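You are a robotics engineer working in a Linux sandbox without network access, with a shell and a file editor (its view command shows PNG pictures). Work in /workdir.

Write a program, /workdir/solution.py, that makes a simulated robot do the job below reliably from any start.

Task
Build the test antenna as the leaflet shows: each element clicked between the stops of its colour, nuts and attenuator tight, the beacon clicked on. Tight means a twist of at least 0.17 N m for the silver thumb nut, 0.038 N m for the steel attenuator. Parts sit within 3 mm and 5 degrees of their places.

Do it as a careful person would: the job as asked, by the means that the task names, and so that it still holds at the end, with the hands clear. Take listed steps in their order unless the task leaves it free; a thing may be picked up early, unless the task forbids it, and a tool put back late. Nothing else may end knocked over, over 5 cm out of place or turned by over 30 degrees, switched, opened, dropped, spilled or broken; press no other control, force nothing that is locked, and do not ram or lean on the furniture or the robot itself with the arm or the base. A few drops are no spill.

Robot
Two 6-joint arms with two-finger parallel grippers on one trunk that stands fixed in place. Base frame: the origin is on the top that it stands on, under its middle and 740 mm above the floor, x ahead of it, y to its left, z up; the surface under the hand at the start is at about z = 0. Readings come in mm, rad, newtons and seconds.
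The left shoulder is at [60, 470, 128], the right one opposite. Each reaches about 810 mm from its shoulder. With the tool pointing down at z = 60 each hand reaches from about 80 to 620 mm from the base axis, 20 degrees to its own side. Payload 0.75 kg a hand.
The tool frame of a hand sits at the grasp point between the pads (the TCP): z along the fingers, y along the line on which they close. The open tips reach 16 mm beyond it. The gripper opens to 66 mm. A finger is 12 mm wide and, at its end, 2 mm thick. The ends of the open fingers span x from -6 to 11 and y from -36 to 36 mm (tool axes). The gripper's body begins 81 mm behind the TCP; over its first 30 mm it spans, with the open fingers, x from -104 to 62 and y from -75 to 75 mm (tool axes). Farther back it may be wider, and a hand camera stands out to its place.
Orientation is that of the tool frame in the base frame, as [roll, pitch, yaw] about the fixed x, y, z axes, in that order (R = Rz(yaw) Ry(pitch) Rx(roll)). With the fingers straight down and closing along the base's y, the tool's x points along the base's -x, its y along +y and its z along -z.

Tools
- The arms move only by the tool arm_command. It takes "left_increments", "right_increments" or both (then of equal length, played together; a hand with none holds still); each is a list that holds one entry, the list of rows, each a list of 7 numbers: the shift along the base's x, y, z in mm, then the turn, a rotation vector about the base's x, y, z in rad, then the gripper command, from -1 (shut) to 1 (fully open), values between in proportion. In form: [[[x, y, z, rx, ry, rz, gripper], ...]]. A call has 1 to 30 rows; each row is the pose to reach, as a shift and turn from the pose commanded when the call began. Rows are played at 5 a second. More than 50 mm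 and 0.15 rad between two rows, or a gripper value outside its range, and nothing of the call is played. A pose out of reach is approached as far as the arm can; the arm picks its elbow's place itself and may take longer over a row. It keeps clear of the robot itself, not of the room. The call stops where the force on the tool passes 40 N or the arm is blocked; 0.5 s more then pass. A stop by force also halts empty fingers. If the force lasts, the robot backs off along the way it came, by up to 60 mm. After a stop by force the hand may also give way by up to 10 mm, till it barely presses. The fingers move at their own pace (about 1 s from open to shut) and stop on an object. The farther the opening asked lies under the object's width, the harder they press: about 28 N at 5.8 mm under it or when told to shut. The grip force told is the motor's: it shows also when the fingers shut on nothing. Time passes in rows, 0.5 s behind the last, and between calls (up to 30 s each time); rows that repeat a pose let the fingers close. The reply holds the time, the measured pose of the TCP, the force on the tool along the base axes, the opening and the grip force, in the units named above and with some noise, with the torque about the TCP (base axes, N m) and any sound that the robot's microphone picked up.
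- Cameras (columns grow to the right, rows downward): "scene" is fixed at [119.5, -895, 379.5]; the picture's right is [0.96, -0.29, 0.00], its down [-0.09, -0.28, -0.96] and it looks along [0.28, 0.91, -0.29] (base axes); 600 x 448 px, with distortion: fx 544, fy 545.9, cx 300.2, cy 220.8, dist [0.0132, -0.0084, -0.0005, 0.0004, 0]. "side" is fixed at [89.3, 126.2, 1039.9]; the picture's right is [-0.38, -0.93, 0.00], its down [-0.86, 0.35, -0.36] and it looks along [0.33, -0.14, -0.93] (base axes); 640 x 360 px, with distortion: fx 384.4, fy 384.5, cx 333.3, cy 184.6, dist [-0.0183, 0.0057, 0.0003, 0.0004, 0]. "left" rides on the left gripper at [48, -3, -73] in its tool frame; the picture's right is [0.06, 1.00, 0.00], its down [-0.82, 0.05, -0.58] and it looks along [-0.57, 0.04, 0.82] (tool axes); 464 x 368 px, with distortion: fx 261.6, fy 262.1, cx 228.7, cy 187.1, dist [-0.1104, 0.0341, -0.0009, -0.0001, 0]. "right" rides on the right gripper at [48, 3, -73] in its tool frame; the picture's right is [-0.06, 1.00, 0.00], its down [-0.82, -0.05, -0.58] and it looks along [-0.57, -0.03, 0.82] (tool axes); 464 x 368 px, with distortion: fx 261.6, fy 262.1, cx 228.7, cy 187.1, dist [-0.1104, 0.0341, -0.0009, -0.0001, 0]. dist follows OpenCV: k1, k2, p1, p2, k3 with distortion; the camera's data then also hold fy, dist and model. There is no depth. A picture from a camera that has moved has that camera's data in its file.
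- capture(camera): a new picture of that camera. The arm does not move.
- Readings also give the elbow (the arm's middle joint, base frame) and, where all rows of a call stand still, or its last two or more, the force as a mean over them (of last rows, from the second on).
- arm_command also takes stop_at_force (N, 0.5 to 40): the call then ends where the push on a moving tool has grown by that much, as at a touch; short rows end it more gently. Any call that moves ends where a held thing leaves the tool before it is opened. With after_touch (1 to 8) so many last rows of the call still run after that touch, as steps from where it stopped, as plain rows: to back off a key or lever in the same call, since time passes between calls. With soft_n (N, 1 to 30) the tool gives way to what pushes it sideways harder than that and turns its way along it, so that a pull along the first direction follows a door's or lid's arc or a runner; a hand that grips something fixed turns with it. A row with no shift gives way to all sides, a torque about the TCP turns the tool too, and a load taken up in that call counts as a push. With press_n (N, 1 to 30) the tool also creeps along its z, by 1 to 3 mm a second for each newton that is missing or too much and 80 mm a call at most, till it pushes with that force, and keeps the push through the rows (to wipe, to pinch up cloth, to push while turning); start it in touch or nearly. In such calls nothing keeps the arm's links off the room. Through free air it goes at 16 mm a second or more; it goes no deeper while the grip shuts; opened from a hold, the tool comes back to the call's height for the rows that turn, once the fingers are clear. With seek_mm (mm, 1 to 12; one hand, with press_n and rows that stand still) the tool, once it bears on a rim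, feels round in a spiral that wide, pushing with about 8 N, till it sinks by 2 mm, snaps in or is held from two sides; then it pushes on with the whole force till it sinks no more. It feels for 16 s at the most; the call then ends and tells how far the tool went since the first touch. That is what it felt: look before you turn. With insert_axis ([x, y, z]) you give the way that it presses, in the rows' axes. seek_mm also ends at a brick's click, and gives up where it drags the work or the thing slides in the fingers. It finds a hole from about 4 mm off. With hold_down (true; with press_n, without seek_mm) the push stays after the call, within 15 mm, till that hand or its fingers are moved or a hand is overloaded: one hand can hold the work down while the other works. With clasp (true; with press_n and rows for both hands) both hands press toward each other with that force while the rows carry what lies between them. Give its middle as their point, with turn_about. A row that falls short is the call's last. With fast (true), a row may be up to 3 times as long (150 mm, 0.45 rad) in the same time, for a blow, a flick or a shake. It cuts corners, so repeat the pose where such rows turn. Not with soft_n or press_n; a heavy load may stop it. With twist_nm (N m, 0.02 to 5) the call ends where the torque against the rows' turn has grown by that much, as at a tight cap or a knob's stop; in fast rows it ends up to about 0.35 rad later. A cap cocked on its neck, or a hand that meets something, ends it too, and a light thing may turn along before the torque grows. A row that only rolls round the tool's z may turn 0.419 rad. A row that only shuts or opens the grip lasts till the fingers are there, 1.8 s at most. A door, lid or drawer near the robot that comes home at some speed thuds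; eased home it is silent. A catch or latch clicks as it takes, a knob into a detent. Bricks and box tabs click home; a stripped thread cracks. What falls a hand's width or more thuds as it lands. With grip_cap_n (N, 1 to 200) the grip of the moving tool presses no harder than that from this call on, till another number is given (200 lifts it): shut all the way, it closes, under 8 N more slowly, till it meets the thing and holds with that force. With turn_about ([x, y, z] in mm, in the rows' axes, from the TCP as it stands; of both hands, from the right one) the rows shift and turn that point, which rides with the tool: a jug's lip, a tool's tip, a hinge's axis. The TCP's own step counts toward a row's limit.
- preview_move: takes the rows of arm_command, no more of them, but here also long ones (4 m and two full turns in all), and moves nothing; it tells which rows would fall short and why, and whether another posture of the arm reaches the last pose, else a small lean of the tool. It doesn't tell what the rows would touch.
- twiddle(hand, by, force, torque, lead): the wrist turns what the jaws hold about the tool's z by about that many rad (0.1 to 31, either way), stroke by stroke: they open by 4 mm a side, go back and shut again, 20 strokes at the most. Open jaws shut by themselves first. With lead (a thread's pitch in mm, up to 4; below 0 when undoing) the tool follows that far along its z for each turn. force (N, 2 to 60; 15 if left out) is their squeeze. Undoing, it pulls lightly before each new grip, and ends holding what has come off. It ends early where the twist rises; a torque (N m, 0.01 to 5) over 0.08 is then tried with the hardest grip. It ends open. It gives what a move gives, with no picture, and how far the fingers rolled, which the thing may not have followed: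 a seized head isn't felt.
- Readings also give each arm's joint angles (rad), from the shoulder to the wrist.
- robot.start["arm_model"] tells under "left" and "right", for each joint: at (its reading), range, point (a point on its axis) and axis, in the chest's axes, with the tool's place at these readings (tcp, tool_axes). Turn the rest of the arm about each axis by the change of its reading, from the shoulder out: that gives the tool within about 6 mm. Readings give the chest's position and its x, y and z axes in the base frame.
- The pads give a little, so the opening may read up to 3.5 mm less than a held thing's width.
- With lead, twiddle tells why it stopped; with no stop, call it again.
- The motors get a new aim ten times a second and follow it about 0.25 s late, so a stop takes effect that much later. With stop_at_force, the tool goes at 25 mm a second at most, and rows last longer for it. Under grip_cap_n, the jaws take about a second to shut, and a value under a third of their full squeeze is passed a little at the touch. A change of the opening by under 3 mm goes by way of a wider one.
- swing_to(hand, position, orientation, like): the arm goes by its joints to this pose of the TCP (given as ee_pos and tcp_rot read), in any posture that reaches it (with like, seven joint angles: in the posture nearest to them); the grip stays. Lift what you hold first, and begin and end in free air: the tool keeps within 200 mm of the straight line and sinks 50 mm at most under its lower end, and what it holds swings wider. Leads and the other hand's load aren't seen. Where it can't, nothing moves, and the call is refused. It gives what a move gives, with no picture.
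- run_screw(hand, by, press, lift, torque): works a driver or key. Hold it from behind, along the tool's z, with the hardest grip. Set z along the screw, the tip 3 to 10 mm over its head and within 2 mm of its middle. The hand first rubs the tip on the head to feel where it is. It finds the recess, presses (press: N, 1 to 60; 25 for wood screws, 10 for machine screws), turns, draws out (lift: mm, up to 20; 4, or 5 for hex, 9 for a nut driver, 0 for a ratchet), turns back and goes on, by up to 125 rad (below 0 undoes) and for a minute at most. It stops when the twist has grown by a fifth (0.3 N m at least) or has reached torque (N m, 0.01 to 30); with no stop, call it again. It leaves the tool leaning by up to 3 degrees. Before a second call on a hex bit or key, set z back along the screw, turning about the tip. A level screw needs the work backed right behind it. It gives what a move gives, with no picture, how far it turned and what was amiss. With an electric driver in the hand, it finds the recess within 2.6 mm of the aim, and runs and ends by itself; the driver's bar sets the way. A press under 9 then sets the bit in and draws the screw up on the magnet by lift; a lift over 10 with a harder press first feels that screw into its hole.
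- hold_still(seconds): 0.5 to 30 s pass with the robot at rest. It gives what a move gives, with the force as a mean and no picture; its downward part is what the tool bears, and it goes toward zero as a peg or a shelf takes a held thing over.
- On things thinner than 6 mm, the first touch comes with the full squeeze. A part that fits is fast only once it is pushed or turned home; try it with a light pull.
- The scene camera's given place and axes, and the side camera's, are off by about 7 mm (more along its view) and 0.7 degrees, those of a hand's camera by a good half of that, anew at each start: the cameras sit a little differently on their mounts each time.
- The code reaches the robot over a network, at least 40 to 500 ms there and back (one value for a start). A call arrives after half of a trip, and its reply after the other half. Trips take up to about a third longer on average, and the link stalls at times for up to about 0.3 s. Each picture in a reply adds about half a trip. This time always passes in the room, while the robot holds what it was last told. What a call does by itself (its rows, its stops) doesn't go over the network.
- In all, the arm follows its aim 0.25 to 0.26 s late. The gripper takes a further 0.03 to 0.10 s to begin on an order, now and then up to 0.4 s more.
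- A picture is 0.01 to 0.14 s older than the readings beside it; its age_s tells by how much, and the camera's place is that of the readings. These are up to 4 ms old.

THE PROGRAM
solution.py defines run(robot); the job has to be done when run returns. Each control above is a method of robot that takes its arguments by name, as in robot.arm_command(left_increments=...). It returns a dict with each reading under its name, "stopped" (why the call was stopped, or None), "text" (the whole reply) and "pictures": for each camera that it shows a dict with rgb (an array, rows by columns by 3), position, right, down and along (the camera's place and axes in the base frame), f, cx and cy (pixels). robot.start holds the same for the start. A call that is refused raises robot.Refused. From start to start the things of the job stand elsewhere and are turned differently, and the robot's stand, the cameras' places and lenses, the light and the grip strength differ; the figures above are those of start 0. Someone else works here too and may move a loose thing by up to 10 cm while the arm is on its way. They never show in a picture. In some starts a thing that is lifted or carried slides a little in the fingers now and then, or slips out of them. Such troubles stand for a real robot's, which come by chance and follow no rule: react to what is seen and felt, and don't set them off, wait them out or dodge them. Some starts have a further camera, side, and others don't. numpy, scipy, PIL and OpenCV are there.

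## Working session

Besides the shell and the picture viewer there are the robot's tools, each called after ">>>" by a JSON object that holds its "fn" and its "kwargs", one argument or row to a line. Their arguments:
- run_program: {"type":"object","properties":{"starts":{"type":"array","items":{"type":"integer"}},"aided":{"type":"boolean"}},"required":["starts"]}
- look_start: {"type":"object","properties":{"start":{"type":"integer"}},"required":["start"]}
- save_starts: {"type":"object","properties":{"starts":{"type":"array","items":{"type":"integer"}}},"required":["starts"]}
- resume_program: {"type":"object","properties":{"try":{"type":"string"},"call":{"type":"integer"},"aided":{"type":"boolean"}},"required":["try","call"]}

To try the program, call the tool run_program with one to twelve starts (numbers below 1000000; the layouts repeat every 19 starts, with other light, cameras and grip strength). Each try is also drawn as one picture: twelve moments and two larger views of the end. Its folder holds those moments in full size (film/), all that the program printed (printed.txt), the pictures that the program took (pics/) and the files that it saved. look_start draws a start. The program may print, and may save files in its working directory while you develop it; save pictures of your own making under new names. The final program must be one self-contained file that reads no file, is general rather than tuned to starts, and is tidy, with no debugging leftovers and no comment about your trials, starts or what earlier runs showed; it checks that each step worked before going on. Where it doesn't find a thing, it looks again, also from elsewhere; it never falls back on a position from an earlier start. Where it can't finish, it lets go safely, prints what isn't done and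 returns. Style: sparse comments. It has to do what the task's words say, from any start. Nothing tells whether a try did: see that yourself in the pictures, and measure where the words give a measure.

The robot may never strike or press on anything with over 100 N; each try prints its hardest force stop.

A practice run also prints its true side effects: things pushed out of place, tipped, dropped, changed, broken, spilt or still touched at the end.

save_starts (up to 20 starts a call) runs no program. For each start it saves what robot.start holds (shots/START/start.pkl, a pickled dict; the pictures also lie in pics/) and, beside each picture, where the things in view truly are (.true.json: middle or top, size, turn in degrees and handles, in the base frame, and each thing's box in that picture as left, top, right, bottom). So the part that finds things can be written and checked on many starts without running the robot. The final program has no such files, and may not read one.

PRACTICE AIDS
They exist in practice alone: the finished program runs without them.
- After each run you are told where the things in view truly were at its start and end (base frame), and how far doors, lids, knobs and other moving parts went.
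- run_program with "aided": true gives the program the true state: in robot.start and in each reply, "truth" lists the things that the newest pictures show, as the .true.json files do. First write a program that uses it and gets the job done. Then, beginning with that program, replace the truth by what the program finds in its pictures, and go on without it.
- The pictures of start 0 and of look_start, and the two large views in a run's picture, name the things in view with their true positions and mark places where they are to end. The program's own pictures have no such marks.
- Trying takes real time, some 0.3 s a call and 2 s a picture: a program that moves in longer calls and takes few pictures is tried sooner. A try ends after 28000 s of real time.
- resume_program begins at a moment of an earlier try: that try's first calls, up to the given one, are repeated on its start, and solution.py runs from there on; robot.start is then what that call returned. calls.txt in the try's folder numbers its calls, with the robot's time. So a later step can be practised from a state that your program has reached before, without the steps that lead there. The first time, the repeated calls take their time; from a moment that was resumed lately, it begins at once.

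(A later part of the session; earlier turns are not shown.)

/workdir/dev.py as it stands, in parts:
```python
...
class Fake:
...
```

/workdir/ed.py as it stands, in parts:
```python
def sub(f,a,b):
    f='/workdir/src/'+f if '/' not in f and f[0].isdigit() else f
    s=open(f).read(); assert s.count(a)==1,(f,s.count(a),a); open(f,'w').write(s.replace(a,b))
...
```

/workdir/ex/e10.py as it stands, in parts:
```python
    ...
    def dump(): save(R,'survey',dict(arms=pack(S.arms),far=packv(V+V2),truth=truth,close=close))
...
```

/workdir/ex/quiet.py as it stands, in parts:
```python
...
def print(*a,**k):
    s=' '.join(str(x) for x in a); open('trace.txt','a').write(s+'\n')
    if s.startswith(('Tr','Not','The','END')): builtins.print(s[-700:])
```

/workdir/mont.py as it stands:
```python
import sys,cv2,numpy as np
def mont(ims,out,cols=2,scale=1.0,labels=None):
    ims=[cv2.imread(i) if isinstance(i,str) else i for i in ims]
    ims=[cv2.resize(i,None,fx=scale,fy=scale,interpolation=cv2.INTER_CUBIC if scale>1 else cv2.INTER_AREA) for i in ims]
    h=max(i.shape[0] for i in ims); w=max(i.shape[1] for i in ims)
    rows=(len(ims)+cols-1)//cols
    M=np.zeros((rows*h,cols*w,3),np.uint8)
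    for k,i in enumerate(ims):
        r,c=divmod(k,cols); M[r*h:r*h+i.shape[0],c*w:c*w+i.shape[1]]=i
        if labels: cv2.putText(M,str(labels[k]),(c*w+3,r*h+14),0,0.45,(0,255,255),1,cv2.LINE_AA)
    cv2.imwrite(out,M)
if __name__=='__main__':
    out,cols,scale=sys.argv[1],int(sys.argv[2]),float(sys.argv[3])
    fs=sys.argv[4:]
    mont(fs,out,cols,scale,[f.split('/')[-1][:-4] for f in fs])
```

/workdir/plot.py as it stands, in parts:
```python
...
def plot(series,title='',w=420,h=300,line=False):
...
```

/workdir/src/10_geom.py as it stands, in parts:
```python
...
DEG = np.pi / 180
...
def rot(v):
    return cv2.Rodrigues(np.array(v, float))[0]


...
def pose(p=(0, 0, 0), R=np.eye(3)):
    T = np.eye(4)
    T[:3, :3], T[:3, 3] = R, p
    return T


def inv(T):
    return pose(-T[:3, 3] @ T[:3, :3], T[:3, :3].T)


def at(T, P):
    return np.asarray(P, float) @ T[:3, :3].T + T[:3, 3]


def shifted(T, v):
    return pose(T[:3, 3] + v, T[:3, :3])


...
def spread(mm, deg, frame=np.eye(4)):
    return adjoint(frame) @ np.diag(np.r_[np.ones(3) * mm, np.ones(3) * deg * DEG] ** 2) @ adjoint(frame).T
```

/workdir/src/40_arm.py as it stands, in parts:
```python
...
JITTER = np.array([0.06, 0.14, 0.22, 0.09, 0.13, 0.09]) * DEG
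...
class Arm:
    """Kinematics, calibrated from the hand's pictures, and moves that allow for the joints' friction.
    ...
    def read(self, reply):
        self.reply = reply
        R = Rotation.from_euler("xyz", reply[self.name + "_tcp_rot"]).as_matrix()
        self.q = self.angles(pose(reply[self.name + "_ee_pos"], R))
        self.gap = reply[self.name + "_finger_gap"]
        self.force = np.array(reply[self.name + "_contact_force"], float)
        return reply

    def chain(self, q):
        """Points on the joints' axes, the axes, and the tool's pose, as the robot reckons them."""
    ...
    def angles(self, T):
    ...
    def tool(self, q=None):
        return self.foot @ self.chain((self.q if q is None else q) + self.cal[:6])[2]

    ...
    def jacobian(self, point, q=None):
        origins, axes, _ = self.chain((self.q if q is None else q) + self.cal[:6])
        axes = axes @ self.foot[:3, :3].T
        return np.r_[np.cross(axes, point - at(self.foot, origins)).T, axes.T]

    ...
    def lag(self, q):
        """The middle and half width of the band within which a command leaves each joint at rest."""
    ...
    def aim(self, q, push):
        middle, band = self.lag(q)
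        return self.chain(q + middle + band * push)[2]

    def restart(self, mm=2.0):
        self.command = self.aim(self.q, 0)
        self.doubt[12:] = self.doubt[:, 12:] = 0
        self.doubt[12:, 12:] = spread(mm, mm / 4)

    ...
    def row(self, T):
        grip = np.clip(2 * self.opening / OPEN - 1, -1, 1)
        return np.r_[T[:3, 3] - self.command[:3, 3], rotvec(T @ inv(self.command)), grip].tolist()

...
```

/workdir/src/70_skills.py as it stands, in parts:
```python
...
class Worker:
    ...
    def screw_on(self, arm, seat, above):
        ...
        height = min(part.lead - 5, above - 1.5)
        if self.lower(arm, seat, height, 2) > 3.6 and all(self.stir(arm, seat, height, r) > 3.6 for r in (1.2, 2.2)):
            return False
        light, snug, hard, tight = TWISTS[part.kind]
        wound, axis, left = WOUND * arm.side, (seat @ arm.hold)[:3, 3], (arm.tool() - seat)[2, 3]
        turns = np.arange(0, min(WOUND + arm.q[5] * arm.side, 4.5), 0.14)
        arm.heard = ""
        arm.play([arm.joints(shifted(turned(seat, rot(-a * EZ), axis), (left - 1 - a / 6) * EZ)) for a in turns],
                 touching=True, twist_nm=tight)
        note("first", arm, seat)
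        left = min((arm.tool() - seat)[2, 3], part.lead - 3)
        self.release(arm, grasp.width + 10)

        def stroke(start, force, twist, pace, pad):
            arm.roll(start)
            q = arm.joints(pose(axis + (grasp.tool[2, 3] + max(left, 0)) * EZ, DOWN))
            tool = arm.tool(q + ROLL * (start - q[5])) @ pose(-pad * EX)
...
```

```bash
cd /workdir && cut -c1-120 runs/031_start214/trace.txt
```

```text
638 push [ 0.2 11.1 16.8] F [  9.1 -11.6   1. ] M [0.19, 0.09, 0.0] g 34.4 0.0 
639 push [ 0.3 11.4 16.8] F [  9.4 -12.5   2.9] M [0.13, 0.03, 0.04] g 34.2 0.7 
640 push [-0.5 11.8 16.7] F [  8.9 -14.1   2.1] M [0.15, 0.08, 0.08] g 35.0 1.9 
   HEARD 641 pop
641 push [-0.2 14.3 17. ] F [  9.2 -10.2   1.2] M [-0.09, -0.01, 0.05] g 34.5 0.1 pop
   att [-0.9  0.6  5.4] 0.79 [('white', [365.0, 92.0, 107.0], 90.0, 0)]
649 shut [-1.1  0.7 -8.3] F [ 1.8 -2.4  0.5] M [0.21, 0.09, -0.06] g 20.7 33.5 
650 down0 [-1.1  0.7 -8.3] F [ 0.3 -0.2  1.1] M [0.04, -0.05, 0.03] g 20.7 33.0 
651 down2 [-1.1  0.4 -9.6] F [ 3.7 -4.6 12.7] M [0.04, 0.23, -0.03] g 20.7 32.7 snap
   att [-0.9  0.7  3.8] 0.82 [('white', [365.0, 93.0, 105.0], 90.0, 0)]
657 push [-0.8 11.  16.8] F [  7.8 -12.1   2.9] M [0.09, 0.14, 0.05] g 34.1 0.6 
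658 push [-1.  11.3 16.8] F [  8.9 -13.3   1.7] M [0.12, 0.1, 0.04] g 34.2 1.3 
659 push [-1.3 11.5 16.8] F [  8.8 -14.2   0.7] M [0.1, 0.06, -0.01] g 34.3 2.3 
   HEARD 660 pop
660 push [ 1.  14.9 16.9] F [ 7.5 -9.8  1.1] M [-0.2, -0.06, 0.03] g 33.9 0.2 pop
   att [-1.   0.9  5.3] 0.80 [('white', [365.0, 93.0, 107.0], 92.0, 0)]
664 shut [-0.9  0.9 18.3] F [ 1.6 -1.8  0.9] M [0.15, 0.02, -0.02] g 12.6 33.6 
665 far [-1.2  1.2 63.2] F [-5.8  6.3 -5.9] M [-0.09, -0.15, 0.02] g 12.6 32.7 
669 down0 [-1.2  1.4 18. ] F [-3.9  4.7  1.6] M [-0.19, -0.2, -0.02] g 12.6 33.5 
670 down2 [-1.3  1.4 17.9] F [ 0.9 -1.6  6.3] M [0.16, 0.12, 0.0] g 12.6 32.9 
671 down4 [-1.4  1.3 16.9] F [ 1.8 -2.7  9.8] M [0.24, 0.13, -0.01] g 12.6 33.6 
672 down6 [-0.9  0.9 16.6] F [ 2.2 -3.  15. ] M [0.31, 0.24, 0.02] g 12.6 32.7 
673 down8 [-0.1  0.1 16.4] F [ 3.8 -4.1 18.8] M [0.32, 0.25, 0.01] g 12.6 33.0 
   att [-0.6  0.4  4.3] 0.81 [('white', [365.0, 92.0, 105.0], 90.0, 0)]
678 shut [-1.7  0.7 -9.2] F [-0.2  0.8  0.3] M [-0.11, -0.14, -0.03] g 20.6 33.1 snap
679 down0 [-1.8  0.8 -9.2] F [ 1.7 -2.1  0.8] M [0.08, 0.04, 0.0] g 20.6 32.8 
680 down2 [-1.8  0.8 -9.4] F [-0.9  2.6  7.2] M [-0.11, -0.09, -0.01] g 20.6 32.6 
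681 down4 [-1.8  0.8 -9.4] F [ 0.4 -1.  11.5] M [0.17, 0.14, -0.01] g 20.6 33.7 
682 down6 [-1.8  0.8 -9.4] F [ 0.   0.  14.1] M [0.23, 0.18, -0.02] g 20.6 33.0 
683 down8 [-1.8  0.8 -9.4] F [ 2.  -2.5 19.7] M [0.4, 0.35, -0.01] g 20.6 32.4 
684 down10 [-1.7  0.7 -9.4] F [ 2.6 -1.7 20.5] M [0.44, 0.42, 0.01] g 20.6 33.0 
   HEARD 685 pop
685 far [-2.5  1.  38.9] F [-1.3  2.5 -4.6] M [-0.11, -0.16, 0.01] g 20.6 33.0 pop
692 down0 [-1.6  1.  -7.4] F [  9.  -12.    2.3] M [0.07, 0.16, 0.0] g 20.6 32.8 
693 down2 [-1.5  0.5 -9.4] F [ 3.8 -5.2 12.2] M [0.18, 0.11, 0.01] g 20.6 32.2 snap
694 edge [-1.5  0.6 -9.2] F [-1.1  1.2 -5.4] M [-0.21, -0.23, 0.04] g 20.6 32.8 
   HEARD 695 pop
695 up [-2.   1.  -9.1] F [-2.3  2.2 -4.7] M [-0.14, -0.21, 0.01] g 20.6 33.2 pop
696 down0 [-1.6  0.6 -9.3] F [-7.7  8.5 -3. ] M [0.03, -0.07, -0.01] g 20.6 32.4 snap
END real 138 calls 696 t1222 cpu 2
```

```bash
cd /workdir && cat > tq2.py <<'E'
from dev import *
from scipy.optimize import least_squares
def load(run,name):
    L=pickle.load(open(f'runs/{run}/log.pkl','rb')); n=int(run.split('start')[1])%19
    A=Arm(Fake(pickle.load(open(f'shots/{n}/start.pkl','rb'))),name); C=A.aim(A.q,0); seg=0; D=[]; q0=A.q; Cp=C
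    for i,(n,k,r) in enumerate(L,1):
        if n=='hold_still' and D and D[-1]['stop'] and D[-1]['i']==i-1: A.read(r); C=A.aim(A.q,0); q0=A.q; D[-1]['after']=C
        if n!='arm_command' or name+'_increments' not in k: continue
        rows=np.array(k[name+'_increments'][0]); A.read(r); row=rows[-1]
        Cp=C if len(rows)==1 else pose(C[:3,3]+rows[-2,:3],rot(rows[-2,3:6])@C[:3,:3])
        C=pose(C[:3,3]+row[:3],rot(row[3:6])@C[:3,:3])
        D.append(dict(i=i,seg=seg,C=C,Cp=Cp,q=A.q,dq=A.q-q0,stop=r['stopped'],gap=A.gap,gf=r[name+'_grasp_force'],F=A.force,M=np.array(r[name+'_moment']),n=len(rows),fast=k.get('fast'))); q0=A.q
        if r['stopped']: seg+=1; C=A.aim(A.q,0)
    return A,D
def loads(A,q):
    o,ax,T=A.chain(q); out=[]
    for kg,m,n in ((0.8,0.3*o[1]+0.7*o[2],2),(0.85,0.4*o[2]+0.6*o[3],3),(0.9,at(T,[0,0,-125]),6)):
        l=np.zeros(6); l[:n]=-9.81e-3*kg*np.cross(ax[:n],m-o[:n])[:,2]; out.append(l)
    out.append(-9.81e-3*.9*np.cross(ax,T[:3,0])[:,2])
    return np.array(out)
if __name__=='__main__':
  for run,name in (('027_start214','left'),('027_start214','right'),('027_start226','left'),('027_start226','right')):
    A,D=load(run,name); D=[d for d in D if not d['stop']]; ns=D[-1]['seg']+1
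    seg=np.array([d['seg'] for d in D]); r0=np.array([A.angles(d['C'])-d['q'] for d in D]); r0=(r0+np.pi)%(2*np.pi)-np.pi; r0/=DEG
    B=[]
    for d in D:
        q=A.angles(d['C']); Ji=np.linalg.inv(A.jacobian(d['C'][:3,3],q)); B.append(np.c_[Ji[:,:3]/DEG,Ji[:,3:]@d['C'][:3,:3]])
    B=np.array(B); LD=np.array([loads(A,d['q']) for d in D]); dq=np.array([d['dq'] for d in D])/DEG
    last=np.array([A.angles(d['C'])-A.angles(d['Cp']) for d in D])/DEG
    way=np.sign(dq)*(abs(dq)>.15)*(np.sign(dq)==np.sign(last))*(abs(last)>.05)
    def res(x,full=False):
        c,b0,b1,z,com=x[:6],x[6:12],x[12:18],x[18:24],x[24]; e=x[25:].reshape(-1,6)
        ld=LD[:,:3].sum(1)+com*LD[:,3]; r=r0+np.einsum('nij,nj->ni',B,e[seg])-(-c*ld+z); band=b0+b1*abs(ld)
        out=np.where(way!=0,r-way*band,r-np.clip(r,-band,band))
        return (out,r,band) if full else np.r_[out.ravel(),.01*e.ravel(),.01*x[:18],.3*z]
    s=least_squares(res,np.r_[[.15]*6,[0.16,0.53,0.03,0.15,0.23,0.25],[0,0.08,0.13,0.25,0.4,0],np.zeros(6),-12,np.zeros(6*ns)],loss='soft_l1',f_scale=.15); x=s.x
    out,r,band=res(x,1); print(run,name,len(D),'\n c',x[:6],'b0',x[6:12],'b1',x[12:18],'z',x[18:24],'com %.0f'%x[24]); print(' rms',np.array([1.48*np.median(abs(out[way[:,j]!=0,j])) for j in range(6)]))
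    for k,e in enumerate(x[25:].reshape(-1,6)):
        if (seg==k).sum()>12: print('  seg',k,(seg==k).sum(),e)
    pickle.dump((D,r,band),open(f'/tmp/res_{run}_{name}.pkl','wb'))
E
python3 tq2.py
```

```text
027_start214 left 430 
 c [0.15 0.15 0.15 0.15 0.15 0.15] b0 [0.16 0.53 0.03 0.15 0.23 0.25] b1 [0.   0.08 0.13 0.25 0.4  0.  ] z [0. 0. 0. 0. 0. 0.] com -12
 rms [0.28 0.52 1.   0.58 1.21 0.94]
  seg 0 124 [0. 0. 0. 0. 0. 0.]
  seg 2 116 [0. 0. 0. 0. 0. 0.]
  seg 3 47 [0. 0. 0. 0. 0. 0.]
  seg 4 76 [0. 0. 0. 0. 0. 0.]
  seg 5 60 [0. 0. 0. 0. 0. 0.]
027_start214 right 345 
 c [0.15 0.15 0.15 0.15 0.15 0.15] b0 [0.16 0.53 0.03 0.15 0.23 0.25] b1 [0.   0.08 0.13 0.25 0.4  0.  ] z [0. 0. 0. 0. 0. 0.] com -12
 rms [0.51 0.87 2.34 0.66 1.37 1.41]
  seg 0 133 [0. 0. 0. 0. 0. 0.]
  seg 2 207 [0. 0. 0. 0. 0. 0.]
027_start226 left 179 
 c [0.15 0.15 0.15 0.15 0.15 0.15] b0 [0.16 0.53 0.03 0.15 0.23 0.25] b1 [0.   0.08 0.13 0.25 0.4  0.  ] z [0. 0. 0. 0. 0. 0.] com -12
 rms [9.05 2.79 6.79 0.53 2.99 9.74]
  seg 0 126 [0. 0. 0. 0. 0. 0.]
  seg 2 46 [0. 0. 0. 0. 0. 0.]
027_start226 right 429 
 c [0.15 0.15 0.15 0.15 0.15 0.15] b0 [0.16 0.53 0.03 0.15 0.23 0.25] b1 [0.   0.08 0.13 0.25 0.4  0.  ] z [0. 0. 0. 0. 0. 0.] com -12
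 rms [6.05 0.93 3.4  0.6  2.59 1.22]
  seg 0 169 [0. 0. 0. 0. 0. 0.]
  seg 2 229 [0. 0. 0. 0. 0. 0.]
  seg 3 24 [0. 0. 0. 0. 0. 0.]
```

```bash
cd /workdir && python3 - <<'E'
from ed import *
sub('tq2.py',"name); C=A.aim(A.q,0); seg=0","name); A.shoulder=pickle.load(open(glob.glob(f'runs/{run}/ck*.pkl')[0],'rb'))['arms'][name=='right']['shoulder']; A.read(L[0][2] if name=='right' else A.reply); C=A.aim(A.q,0); seg=0")
sub('tq2.py',"f_scale=.15); x=s.x","f_scale=.15,x_scale='jac',xtol=1e-12); x=s.x; print(s.status,s.nfev,s.cost,A.shoulder)")
E
cat ed.py; python3 tq2.py
```

```text
def sub(f,a,b):
    f='/workdir/src/'+f if '/' not in f and f[0].isdigit() else f
    s=open(f).read(); assert s.count(a)==1,(f,s.count(a),a); open(f,'w').write(s.replace(a,b))
def cut(f,a,b,new):
    f='/workdir/src/'+f if '/' not in f and f[0].isdigit() else f
    s=open(f).read(); assert s.count(a)==1,(f,s.count(a),a); i=s.index(a); j=s.index(b,i) if b else len(s); open(f,'w').write(s[:i]+new+s[j:])
2 277 430.4469353013191 [ 60.1 470.  128.1]
027_start214 left 430 
 c [  0.    -0.3    0.49  -1.46   0.25 -14.94] b0 [ 3.99 -0.27 12.12  0.55  1.61  0.55] b1 [-0.    0.2  -2.47 -0.1  -5.63 18.99] z [ 4.19 -3.98 -4.99 -0.22  6.75  0.05] com -11
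 rms [3.46 1.51 1.96 0.81 1.41 1.17]
  seg 0 124 [-0.    0.    0.    0.   -0.    8.95]
  seg 2 116 [-1.61 -2.41 26.51 -0.37  0.69 -0.9 ]
  seg 3 47 [-44.16 -32.39  30.6   -0.5    0.19   6.62]
  seg 4 76 [-5.17  2.43 30.   -0.78  0.22  0.59]
  seg 5 60 [-5.28  0.89 28.71 -0.38  1.1   0.78]
2 19 26.522240667244795 [  60.1 -470.   128.1]
027_start214 right 345 
 c [ 0.    0.15  0.28  0.5  -0.36 -5.5 ] b0 [ 0.16  0.46 -0.34  0.19  0.33  0.28] b1 [ 0.    0.08  0.21  0.18 -0.1  -5.56] z [ 0.07  0.23  0.55  0.02 -0.11  0.  ] com -2
 rms [0.16 0.19 0.4  0.17 0.3  0.28]
  seg 0 133 [ 0.89  1.34 -4.46  0.4   0.27  0.03]
  seg 2 207 [-0.79 -0.68 -4.93 -0.38  0.56 -0.55]
2 291 155.16748981002584 [ 60.  470.1 128. ]
027_start226 left 179 
 c [ 0.   -0.7   4.29  3.44  6.39 -0.03] b0 [ 2.64 -6.04 10.79  0.58  1.67  0.71] b1 [-0.    0.93 -2.22 -1.17 -6.76 -5.72] z [-4.4  -3.13  9.47  0.08  2.09 -1.15] com -20
 rms [4.14 2.06 3.46 0.47 1.5  0.64]
  seg 0 126 [-0.    0.   -0.   -0.   -0.   -5.91]
  seg 2 46 [18.9   0.51 -9.58  0.72  0.38 -1.13]
2 42 157.00393419320932 [  60.  -469.9  128. ]
027_start226 right 429 
 c [ 0.    0.13  0.37 -0.45  0.91  5.22] b0 [0.21 0.35 0.26 0.16 0.27 0.35] b1 [ 0.    0.09  0.07  1.39 -0.97  6.01] z [-0.09 -0.09  0.64  0.01  0.3  -0.35] com -4
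 rms [0.16 0.21 0.28 0.24 0.29 0.3 ]
  seg 0 169 [ 0.52  0.43 -0.67  0.36  0.34 -0.37]
  seg 2 229 [-0.31 -0.47 -1.78  0.05  0.41 -0.4 ]
  seg 3 24 [-0.   -0.    0.    0.    0.   50.55]
```

```bash
cd /workdir && python3 - <<'E'
from ed import *
sub('tq2.py',"        if r['stopped']: seg+=1; C=A.aim(A.q,0)","        if len(D)==1: D[0]['stop']=True\n        if D[-1]['stop']: seg+=1; C=A.aim(A.q,0)")
E
cat > tq3.py <<'E'
from tq2 import *
for run,name in (('027_start214','left'),('027_start226','right')):
    A,D=load(run,name); D=[d for d in D if not d['stop']]; print(run,name)
    for s in sorted({d['seg'] for d in D}):
      Ds=[d for d in D if d['seg']==s]
      for k in range(0,len(Ds)-8,16):
        H=[];y=[]
        for d in Ds[k:k+16]:
            q=A.angles(d['C']); Ji=np.linalg.inv(A.jacobian(d['C'][:3,3],q)); B=np.c_[Ji[:,:3]/DEG,Ji[:,3:]@d['C'][:3,:3]]
            mid,band=A.lag(d['q']); last=(q-A.angles(d['Cp'])); way=np.sign(d['dq'])*(abs(d['dq'])>.15*DEG)*(np.sign(d['dq'])==np.sign(last))
            r=((q-d['q']-mid-way*band+np.pi)%(2*np.pi)-np.pi)/DEG; w=1/np.where(way!=0,JITTER/DEG,(JITTER+.7*band)/DEG); H.append(B*w[:,None]); y.append(-r*w)
        H=np.concatenate(H); y=np.concatenate(y); e=np.linalg.lstsq(H,y,rcond=None)[0]; print(s,Ds[k]['i'],e,'rms',np.sqrt(((H@e-y).reshape(-1,6)**2).mean(0)),'q5 %.1f..%.1f'%(min(d['q'][5] for d in Ds[k:k+16]),max(d['q'][5] for d in Ds[k:k+16])))
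E
python3 tq3.py
```

```text
027_start214 left
1 4 [ 0.6   0.41 -4.87 -0.3   0.29 -0.38] rms [1.7  1.87 2.   2.14 1.07 2.52] q5 -1.3..2.0
1 57 [ 0.54 -0.4  -5.58 -0.25  0.32 -0.36] rms [0.98 3.19 1.18 1.13 1.49 1.83] q5 -1.7..2.3
1 78 [ 1.3  -0.28 -4.9  -0.31  0.38 -0.49] rms [1.21 0.75 0.52 1.43 1.69 1.4 ] q5 -1.7..2.2
1 127 [ 0.63 -0.39 -4.83 -0.42  0.36 -0.36] rms [1.43 1.14 0.86 1.11 1.42 1.  ] q5 -0.1..2.6
1 185 [ 1.08 -0.86 -3.86 -0.33  0.54 -0.3 ] rms [1.14 0.52 0.69 1.09 1.33 3.62] q5 -2.8..2.8
1 201 [ 1.82 -0.71 -4.42 -0.23  0.47 -0.49] rms [0.99 0.19 0.82 1.03 1.38 2.68] q5 -2.8..2.8
1 217 [ 1.27 -1.36 -5.03 -0.28  0.48 -0.27] rms [0.72 0.46 0.44 1.03 1.49 3.2 ] q5 -2.8..2.8
1 233 [ 0.66 -0.78 -5.47 -0.3   0.55 -0.5 ] rms [0.59 0.68 0.89 1.39 1.36 2.56] q5 -2.8..2.8
3 255 [-0.05  0.53 -3.39 -0.01  0.43 -0.65] rms [1.15 0.66 0.92 1.14 1.48 2.32] q5 -2.3..2.6
3 357 [-0.27  0.75 -3.52 -0.04  0.38 -0.87] rms [1.65 1.2  0.78 0.83 1.24 1.66] q5 -2.3..2.0
3 393 [-0.16  0.73 -3.2  -0.03  0.44 -0.82] rms [1.41 1.19 0.71 1.27 1.42 0.87] q5 -2.1..0.8
3 437 [ 0.29  0.32 -3.77 -0.02  0.45 -0.92] rms [1.57 0.7  0.91 1.25 1.41 1.82] q5 -2.1..-0.1
3 494 [-0.1   0.51 -3.33 -0.01  0.37 -1.01] rms [2.34 1.44 2.56 1.36 2.46 2.37] q5 -2.0..-0.1
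3 534 [-0.92  0.88 -3.65 -0.14  0.46 -0.74] rms [0.69 1.31 1.38 0.96 1.17 2.28] q5 -1.5..1.5
3 602 [-0.45  0.06 -3.82 -0.07  0.41 -0.89] rms [1.07 0.79 0.89 1.01 1.06 1.82] q5 -1.8..2.7
4 629 [-0.22  0.07 -3.89 -0.47  0.03 -0.06] rms [0.95 0.64 1.18 1.09 1.69 1.27] q5 -2.8..2.8
4 648 [-0.37 -0.1  -3.69 -0.49  0.08  0.01] rms [0.68 0.51 0.58 0.76 0.95 2.31] q5 -2.8..2.8
4 664 [ 0.78 -0.84 -4.06 -0.36  0.19 -0.04] rms [0.2  0.56 0.97 0.67 0.88 2.78] q5 -2.8..2.8
5 681 [ 0.33  1.17 -3.51 -0.45  0.15 -0.16] rms [1.62 1.06 1.22 1.33 1.28 2.44] q5 -0.7..2.7
5 732 [ 0.16  0.85 -3.27 -0.48  0.14 -0.08] rms [3.47 1.35 1.45 1.53 1.9  2.55] q5 -1.5..2.9
5 785 [ 0.01  1.32 -3.45 -0.46  0.14 -0.1 ] rms [1.42 1.55 1.36 1.6  2.28 1.86] q5 -2.9..2.9
5 814 [ 0.31  1.18 -3.32 -0.46  0.18 -0.13] rms [2.19 0.9  1.28 1.73 2.19 1.82] q5 -2.3..2.9
5 876 [ 0.15  0.62 -3.39 -0.57  0.37 -0.23] rms [0.85 0.63 0.71 1.24 1.24 3.74] q5 -1.8..2.8
6 890 [ 0.   -0.29 -4.33 -0.18  0.3   0.08] rms [1.22 1.05 1.16 1.1  1.78 2.08] q5 -0.6..2.7
6 919 [-0.21 -0.64 -3.84 -0.09  0.31  0.24] rms [2.28 1.9  2.07 1.66 1.69 2.01] q5 -3.0..1.8
6 980 [-0.19  0.45 -3.96 -0.23  0.39  0.03] rms [1.94 1.74 1.72 1.86 1.39 2.68] q5 -1.7..2.0
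6 1035 [ 0.62 -0.49 -3.91 -0.15  0.35  0.11] rms [2.1  1.21 1.19 1.73 1.63 2.31] q5 -2.4..2.6
027_start226 right
1 3 [ 1.25 -1.81 -1.89  0.04  0.3   0.56] rms [1.71 1.23 1.17 1.35 1.63 1.88] q5 -2.7..2.0
1 53 [ 1.03 -0.97 -1.43  0.02  0.32  0.53] rms [1.54 1.31 1.04 2.07 1.96 1.85] q5 -2.2..1.8
1 102 [ 0.55 -2.14 -2.79  0.12  0.54  0.52] rms [1.26 1.17 0.79 1.11 1.36 1.76] q5 -0.1..0.6
1 141 [ 0.94 -1.34 -2.07  0.08  0.29  0.48] rms [0.84 1.2  1.13 1.23 1.81 1.06] q5 -0.5..0.6
1 179 [ 1.4   0.33 -1.21  0.23  0.07  0.46] rms [1.08 1.44 0.81 1.15 1.72 1.43] q5 -0.7..-0.0
1 281 [ 0.46 -0.47 -1.66  0.24  0.29  0.39] rms [1.19 1.05 0.62 0.98 1.55 1.79] q5 -2.8..1.9
1 298 [ 1.02 -1.33 -1.59  0.26  0.38  0.44] rms [0.98 0.08 0.27 0.89 2.15 3.98] q5 -2.8..2.8
1 314 [ 1.27 -0.54 -1.53  0.25  0.35  0.48] rms [0.6  1.3  0.68 1.35 0.84 1.42] q5 -2.8..1.9
1 333 [ 0.97 -0.75 -0.42  0.21  0.51  0.47] rms [0.33 0.16 0.26 1.32 1.24 3.61] q5 -2.8..2.8
1 349 [ 0.54 -1.68 -3.03  0.19  0.14  0.47] rms [1.41 1.06 0.86 1.04 1.36 1.43] q5 -3.0..1.9
3 387 [-1.41 -0.27 -2.42  0.08  0.38 -0.15] rms [1.92 1.03 1.5  1.49 1.39 1.86] q5 -2.6..0.2
3 442 [-0.99 -0.73 -2.36  0.12  0.43 -0.13] rms [0.78 4.6  2.53 1.11 2.24 1.07] q5 -2.1..1.3
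3 461 [-0.55 -0.26 -2.97  0.08  0.44 -0.18] rms [1.14 0.99 1.31 1.25 1.53 1.82] q5 -2.1..2.2
3 481 [-0.46 -0.07 -2.35  0.08  0.42 -0.26] rms [1.44 1.17 0.87 1.19 1.58 1.66] q5 -2.2..0.5
3 501 [-0.96 -0.14 -3.31  0.07  0.31 -0.15] rms [0.89 0.95 0.57 1.74 1.28 1.78] q5 -2.0..0.5
3 521 [-1.41 -0.25 -3.05  0.12  0.35 -0.2 ] rms [0.4  1.02 0.72 1.15 1.01 1.2 ] q5 -0.5..0.8
3 541 [-1.21  0.19 -3.2   0.02  0.39 -0.13] rms [1.66 1.03 1.05 1.19 1.34 2.88] q5 -0.5..2.1
3 577 [-1.3  -0.43 -3.07  0.06  0.42 -0.16] rms [0.73 1.48 1.49 0.86 2.36 1.21] q5 -1.6..2.1
3 603 [-0.98  0.   -3.06  0.04  0.37 -0.17] rms [0.88 0.94 0.65 1.37 1.14 1.65] q5 -1.3..0.6
3 623 [-1.06  0.26 -3.16  0.03  0.41 -0.14] rms [1.42 1.85 1.58 1.01 1.79 1.8 ] q5 -2.2..1.7
3 643 [-1.62  0.12 -3.75  0.02  0.31 -0.06] rms [0.81 1.07 1.91 1.19 1.51 1.27] q5 -2.7..1.8
3 663 [-0.85 -0.16 -2.65  0.03  0.44 -0.2 ] rms [0.35 0.63 1.14 0.87 1.53 2.56] q5 -2.8..2.8
3 679 [ 0.1   0.22 -2.86 -0.    0.51 -0.05] rms [0.99 2.3  2.81 2.   2.94 1.66] q5 -2.8..2.8
3 698 [-0.66  0.16 -4.46 -0.03  0.35 -0.15] rms [0.37 2.45 2.51 0.89 3.1  2.29] q5 -2.8..2.8
4 721 [ 0.  0.  0. -0.  0.  0.] rms [ 57.18  51.03  30.95   9.1   33.44 324.13] q5 -3.1..0.6
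```

```bash
cd /workdir && cat > tq4.py <<'E'
from dev import *
def replay(run,name,learn,restart,upto=700):
    L=pickle.load(open(f'runs/{run}/log.pkl','rb')); n=int(run.split('start')[1])%19
    A=Arm(Fake(pickle.load(open(f'shots/{n}/start.pkl','rb'))),name); A.shoulder=pickle.load(open(glob.glob(f'runs/{run}/ck*.pkl')[0],'rb'))['arms'][name=='right']['shoulder']; first=True; out=[]
    for i,(n,k,r) in enumerate(L[:upto],1):
        if n!='arm_command' or name+'_increments' not in k: continue
        rows=np.array(k[name+'_increments'][0]); before=A.q; A.read(r); C=A.command
        Cs=[C]+[pose(C[:3,3]+row[:3],rot(row[3:6])@C[:3,:3]) for row in rows]; A.command=Cs[-1]
        if first or r['stopped']: restart(A,8 if first else 2); first=False; continue
        moved=A.q-before; last=A.angles(Cs[-1])-A.angles(Cs[-2]); push=np.sign(last)*(np.sign(last)==np.sign(moved))
        T=A.tool(); free=not(r[name+'_grasp_force']>2 and (T[2,3]<150 and len(rows)<6 or k.get('fast') or k.get('twist_nm')))
        if not free: continue
        mid,band=A.lag(A.q); way=push*(abs(moved)>.15*DEG); e=(A.angles(A.command)-A.q-mid-way*band)/DEG
        out.append((i,*np.where(way!=0,e,np.nan),abs(moved[:5]).max())); learn(A,before,push)
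    return np.array(out),A
def ev(learn,restart):
    O=[]
    for run in ('027_start214','027_start226'):
        for name in ('left','right'):
            o,A=replay(run,name,learn,restart); o=o[15:]; O.append(o)
    o=np.concatenate(O)
    for m in (o[:,7]<.03,o[:,7]>=.03): print(m.sum(),1.48*np.nanmedian(abs(o[m,1:7]),0),np.nanpercentile(abs(o[m,1:7]),90,axis=0),end=' | ')
    print()
def mk(qa=.02,qb=2,n0=.3,nf=20,mm=.6,dg=.1,idle=1):
  def learn(self, before, push):
        moved = self.q - before
        far = min(abs(moved[:5]).max(), 0.5)
        way = np.sign(push) * (abs(push) > 0.75) * (abs(moved) > 0.1 * DEG)
        middle, band = self.lag(self.q)
        rest = self.q + middle + way * band
        T = self.tool(rest)
        back = np.linalg.pinv(self.jacobian(T[:3, 3], rest))
        miss = (self.angles(self.command)-rest+np.pi)%(2*np.pi)-np.pi
        self.doubt += np.diag(np.r_[(qa + qb * far) * JITTER ** 2, 0.1 * far * JITTER ** 2, np.zeros(6)])
        H = np.c_[np.eye(6), np.diag(way), back[:,:3],back[:,3:]@T[:3,:3]]
        noise = (back @ spread(mm, dg) @ back.T + np.diag(n0 * JITTER ** 2)) * (1 + nf * far)+np.diag((idle*band*(way==0))**2)
        gain = self.doubt @ H.T @ np.linalg.inv(H @ self.doubt @ H.T + noise)
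        x = gain @ miss
        self.doubt -= gain @ H @ self.doubt
        self.trim += x[:12]
        self.command = shifted(self.command @ pose(R=rot(-x[15:])), -x[12:15])
  return learn
if __name__=='__main__':
    ev(Arm.learn,Arm.restart)
    for kw in ({},dict(idle=100),dict(idle=3),dict(idle=3,qa=.005),dict(idle=3,qb=.5),dict(idle=3,qb=.1),dict(idle=3,qb=.5,nf=5),dict(idle=3,qb=.5,mm=.3,dg=.05,n0=1),dict(idle=3,qb=.5,mm=.3,dg=.05,n0=1,nf=3),dict(idle=3,qb=.2,qa=.005,mm=.3,dg=.05,n0=1,nf=3)):
        print(kw); ev(mk(**kw),Arm.restart)
E
python3 tq4.py
```

```text
360 [0.14 0.23 0.3  0.2  0.31 0.38] [0.26 0.31 0.79 0.34 0.55 0.55] | 310 [0.15 0.21 0.31 0.2  0.31 0.25] [0.25 0.44 0.68 0.33 0.62 0.39] | 
{}
360 [0.14 0.22 0.32 0.18 0.29 0.38] [0.13 0.32 0.68 0.29 0.47 0.54] | 310 [0.13 0.2  0.24 0.18 0.26 0.24] [0.25 0.37 0.56 0.28 0.46 0.36] | 
{'idle': 100}
360 [0.14 0.25 0.31 0.16 0.28 0.39] [0.2  0.29 0.76 0.31 0.52 0.55] | 310 [0.14 0.19 0.26 0.19 0.26 0.24] [0.27 0.4  0.58 0.31 0.51 0.37] | 
{'idle': 3}
360 [0.13 0.23 0.31 0.16 0.27 0.39] [0.15 0.31 0.71 0.28 0.52 0.54] | 310 [0.12 0.2  0.25 0.19 0.26 0.24] [0.24 0.38 0.55 0.29 0.48 0.37] | 
{'idle': 3, 'qa': 0.005}
360 [0.13 0.23 0.31 0.16 0.28 0.4 ] [0.15 0.31 0.72 0.28 0.52 0.54] | 310 [0.12 0.19 0.25 0.19 0.26 0.24] [0.25 0.37 0.54 0.29 0.49 0.37] | 
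{'idle': 3, 'qb': 0.5}
360 [0.14 0.23 0.32 0.15 0.25 0.4 ] [0.15 0.3  0.68 0.29 0.51 0.55] | 310 [0.12 0.2  0.25 0.19 0.27 0.23] [0.24 0.35 0.53 0.29 0.47 0.38] | 
{'idle': 3, 'qb': 0.1}
360 [0.13 0.21 0.33 0.16 0.24 0.42] [0.16 0.3  0.66 0.28 0.51 0.54] | 310 [0.12 0.19 0.25 0.18 0.26 0.22] [0.24 0.35 0.53 0.29 0.46 0.38] | 
{'idle': 3, 'qb': 0.5, 'nf': 5}
360 [0.13 0.19 0.31 0.15 0.27 0.4 ] [0.15 0.29 0.7  0.27 0.52 0.56] | 310 [0.13 0.19 0.24 0.19 0.25 0.23] [0.25 0.36 0.52 0.29 0.48 0.36] | 
{'idle': 3, 'qb': 0.5, 'mm': 0.3, 'dg': 0.05, 'n0': 1}
360 [0.12 0.21 0.3  0.15 0.27 0.42] [0.15 0.25 0.69 0.26 0.5  0.54] | 310 [0.12 0.2  0.27 0.19 0.25 0.22] [0.26 0.38 0.55 0.27 0.48 0.36] | 
{'idle': 3, 'qb': 0.5, 'mm': 0.3, 'dg': 0.05, 'n0': 1, 'nf': 3}
360 [0.11 0.21 0.33 0.16 0.27 0.38] [0.15 0.3  0.69 0.25 0.51 0.56] | 310 [0.14 0.2  0.26 0.19 0.25 0.24] [0.27 0.37 0.52 0.29 0.48 0.35] | 
{'idle': 3, 'qb': 0.2, 'qa': 0.005, 'mm': 0.3, 'dg': 0.05, 'n0': 1, 'nf': 3}
360 [0.11 0.21 0.33 0.15 0.26 0.4 ] [0.16 0.28 0.68 0.24 0.52 0.55] | 310 [0.13 0.2  0.25 0.18 0.24 0.23] [0.26 0.39 0.52 0.28 0.46 0.36] | 
```

```bash
cd /workdir && cat > tq5.py <<'E'
from tq2 import *
import matplotlib; matplotlib.use('Agg'); import matplotlib.pyplot as plt
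E
python3 -c "import matplotlib" ; cat plot.py | head -20; python3 tq2.py 2>&1 | head -40
```

```text
import cv2,numpy as np
def plot(series,title='',w=420,h=300,line=False):
    im=np.full((h,w,3),255,'u1'); X=np.concatenate([s[0] for s in series]); Y=np.concatenate([s[1] for s in series])
    x0,x1,y0,y1=X.min(),X.max()+1e-9,Y.min(),Y.max()+1e-9
    f=lambda x,y:(int(40+(x-x0)/(x1-x0)*(w-50)),int(h-20-(y-y0)/(y1-y0)*(h-40)))
    cv2.line(im,f(x0,0),f(x1,0),(200,200,200)); cv2.line(im,f(0,y0),f(0,y1),(200,200,200))
    for (x,y),c in zip(series,[(200,0,0),(0,0,220),(0,150,0),(0,0,0),(200,0,200),(0,160,200)]*5):
        for i,(a,b) in enumerate(zip(x,y)):
            cv2.circle(im,f(a,b),1,c,-1)
            if line and i: cv2.line(im,f(x[i-1],y[i-1]),f(a,b),c,1,cv2.LINE_AA)
    for t,p in ((title,(60,12)),('%.3g'%y1,(0,24)),('%.3g'%y0,(0,h-22)),('%.3g'%x0,(40,h-4)),('%.3g'%x1,(w-45,h-4))): cv2.putText(im,t,p,0,.4,(0,0,0),1,cv2.LINE_AA)
    return im
2 21 20.072748957677586 [ 60.1 470.  128.1]
027_start214 left 429 
 c [ 0.    0.15  0.11  0.6   0.81 -0.27] b0 [0.18 0.58 0.07 0.16 0.27 0.31] b1 [-0.    0.08  0.11  0.14 -0.22 -4.25] z [ 0.05 -0.16  0.11  0.01 -0.   -0.  ] com -12
 rms [0.12 0.15 0.2  0.13 0.21 0.26]
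  seg 1 123 [ 0.13  0.24 -4.72 -0.3   0.31 -0.36]
  seg 3 116 [-1.18  0.71 -3.2  -0.04  0.37 -0.76]
  seg 4 47 [-1.14  0.51 -3.29 -0.49  0.    0.02]
  seg 5 76 [-0.4   1.21 -3.11 -0.45  0.17 -0.06]
  seg 6 60 [-0.56 -0.03 -3.76 -0.14  0.32  0.17]
2 24 26.483518774347495 [  60.1 -470.   128.1]
027_start214 right 344 
 c [ 0.    0.15  0.29  0.51 -0.37 -5.42] b0 [ 0.16  0.46 -0.34  0.19  0.33  0.28] b1 [ 0.    0.08  0.21  0.18 -0.1  -5.43] z [ 0.07  0.23  0.56  0.02 -0.11  0.  ] com -2
 rms [0.16 0.19 0.4  0.17 0.3  0.28]
  seg 1 132 [ 2.25 -0.52 -6.63  0.46  0.32  0.29]
  seg 3 207 [-0.78 -0.67 -4.95 -0.38  0.56 -0.55]
2 16 8.906370818668169 [ 60.  470.1 128. ]
027_start226 left 178 
 c [ 0.    0.14  0.6  -0.16 -0.3   3.49] b0 [0.2  0.37 0.25 0.12 0.2  0.38] b1 [-0.    0.1   0.04  1.41  0.91 -1.73] z [-0.   -0.43  1.85  0.02  0.32 -0.  ] com -10
 rms [0.11 0.17 0.25 0.12 0.27 0.3 ]
  seg 1 125 [-0.09  1.77  0.76 -0.06  0.14 -0.11]
  seg 3 46 [-0.64  1.04 -2.68 -0.04  0.37 -0.53]
2 33 156.9681336461067 [  60.  -469.9  128. ]
027_start226 right 428 
 c [ 0.    0.13  0.37 -0.42  0.89  6.14] b0 [0.21 0.35 0.26 0.17 0.27 0.35] b1 [ 0.    0.09  0.07  1.36 -0.93  6.5 ] z [-0.09 -0.09  0.64  0.01  0.3  -0.35] com -3
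 rms [0.16 0.2  0.28 0.25 0.28 0.3 ]
  seg 1 168 [ 1.45 -1.31 -0.47  0.14  0.29  0.18]
  seg 3 229 [-0.32 -0.46 -1.78  0.05  0.41 -0.4 ]
  seg 4 24 [ 0.    0.   -0.    0.    0.   50.55]Traceback (most recent call last):
  File "<string>", line 1, in <module>
    import matplotlib
ModuleNotFoundError: No module named 'matplotlib'
```

```bash
cd /workdir && cat > tq5.py <<'E'
from tq2 import *
from plot import plot
A,_=load('027_start214','left'); D,r,band=pickle.load(open('/tmp/res_027_start214_left.pkl','rb'))
dq=np.array([d['dq'] for d in D])/DEG; n=np.array([d['n'] for d in D]); ims=[]
for j in range(6):
    x=np.sign(dq[:,j])*np.log10(1+abs(dq[:,j])/.05); y=np.clip(r[:,j],-2,2) if j in(1,2) else np.clip(r[:,j],-1,1)
    ims.append(plot([(x[n==1],y[n==1]),(x[n>1],y[n>1])],'joint %d: r vs log moved'%(j+1),480,320))
cv2.imwrite('v/r.png',np.vstack([np.hstack(ims[:3]),np.hstack(ims[3:])]))
E
python3 tq5.py
```

```text
(no output)
```

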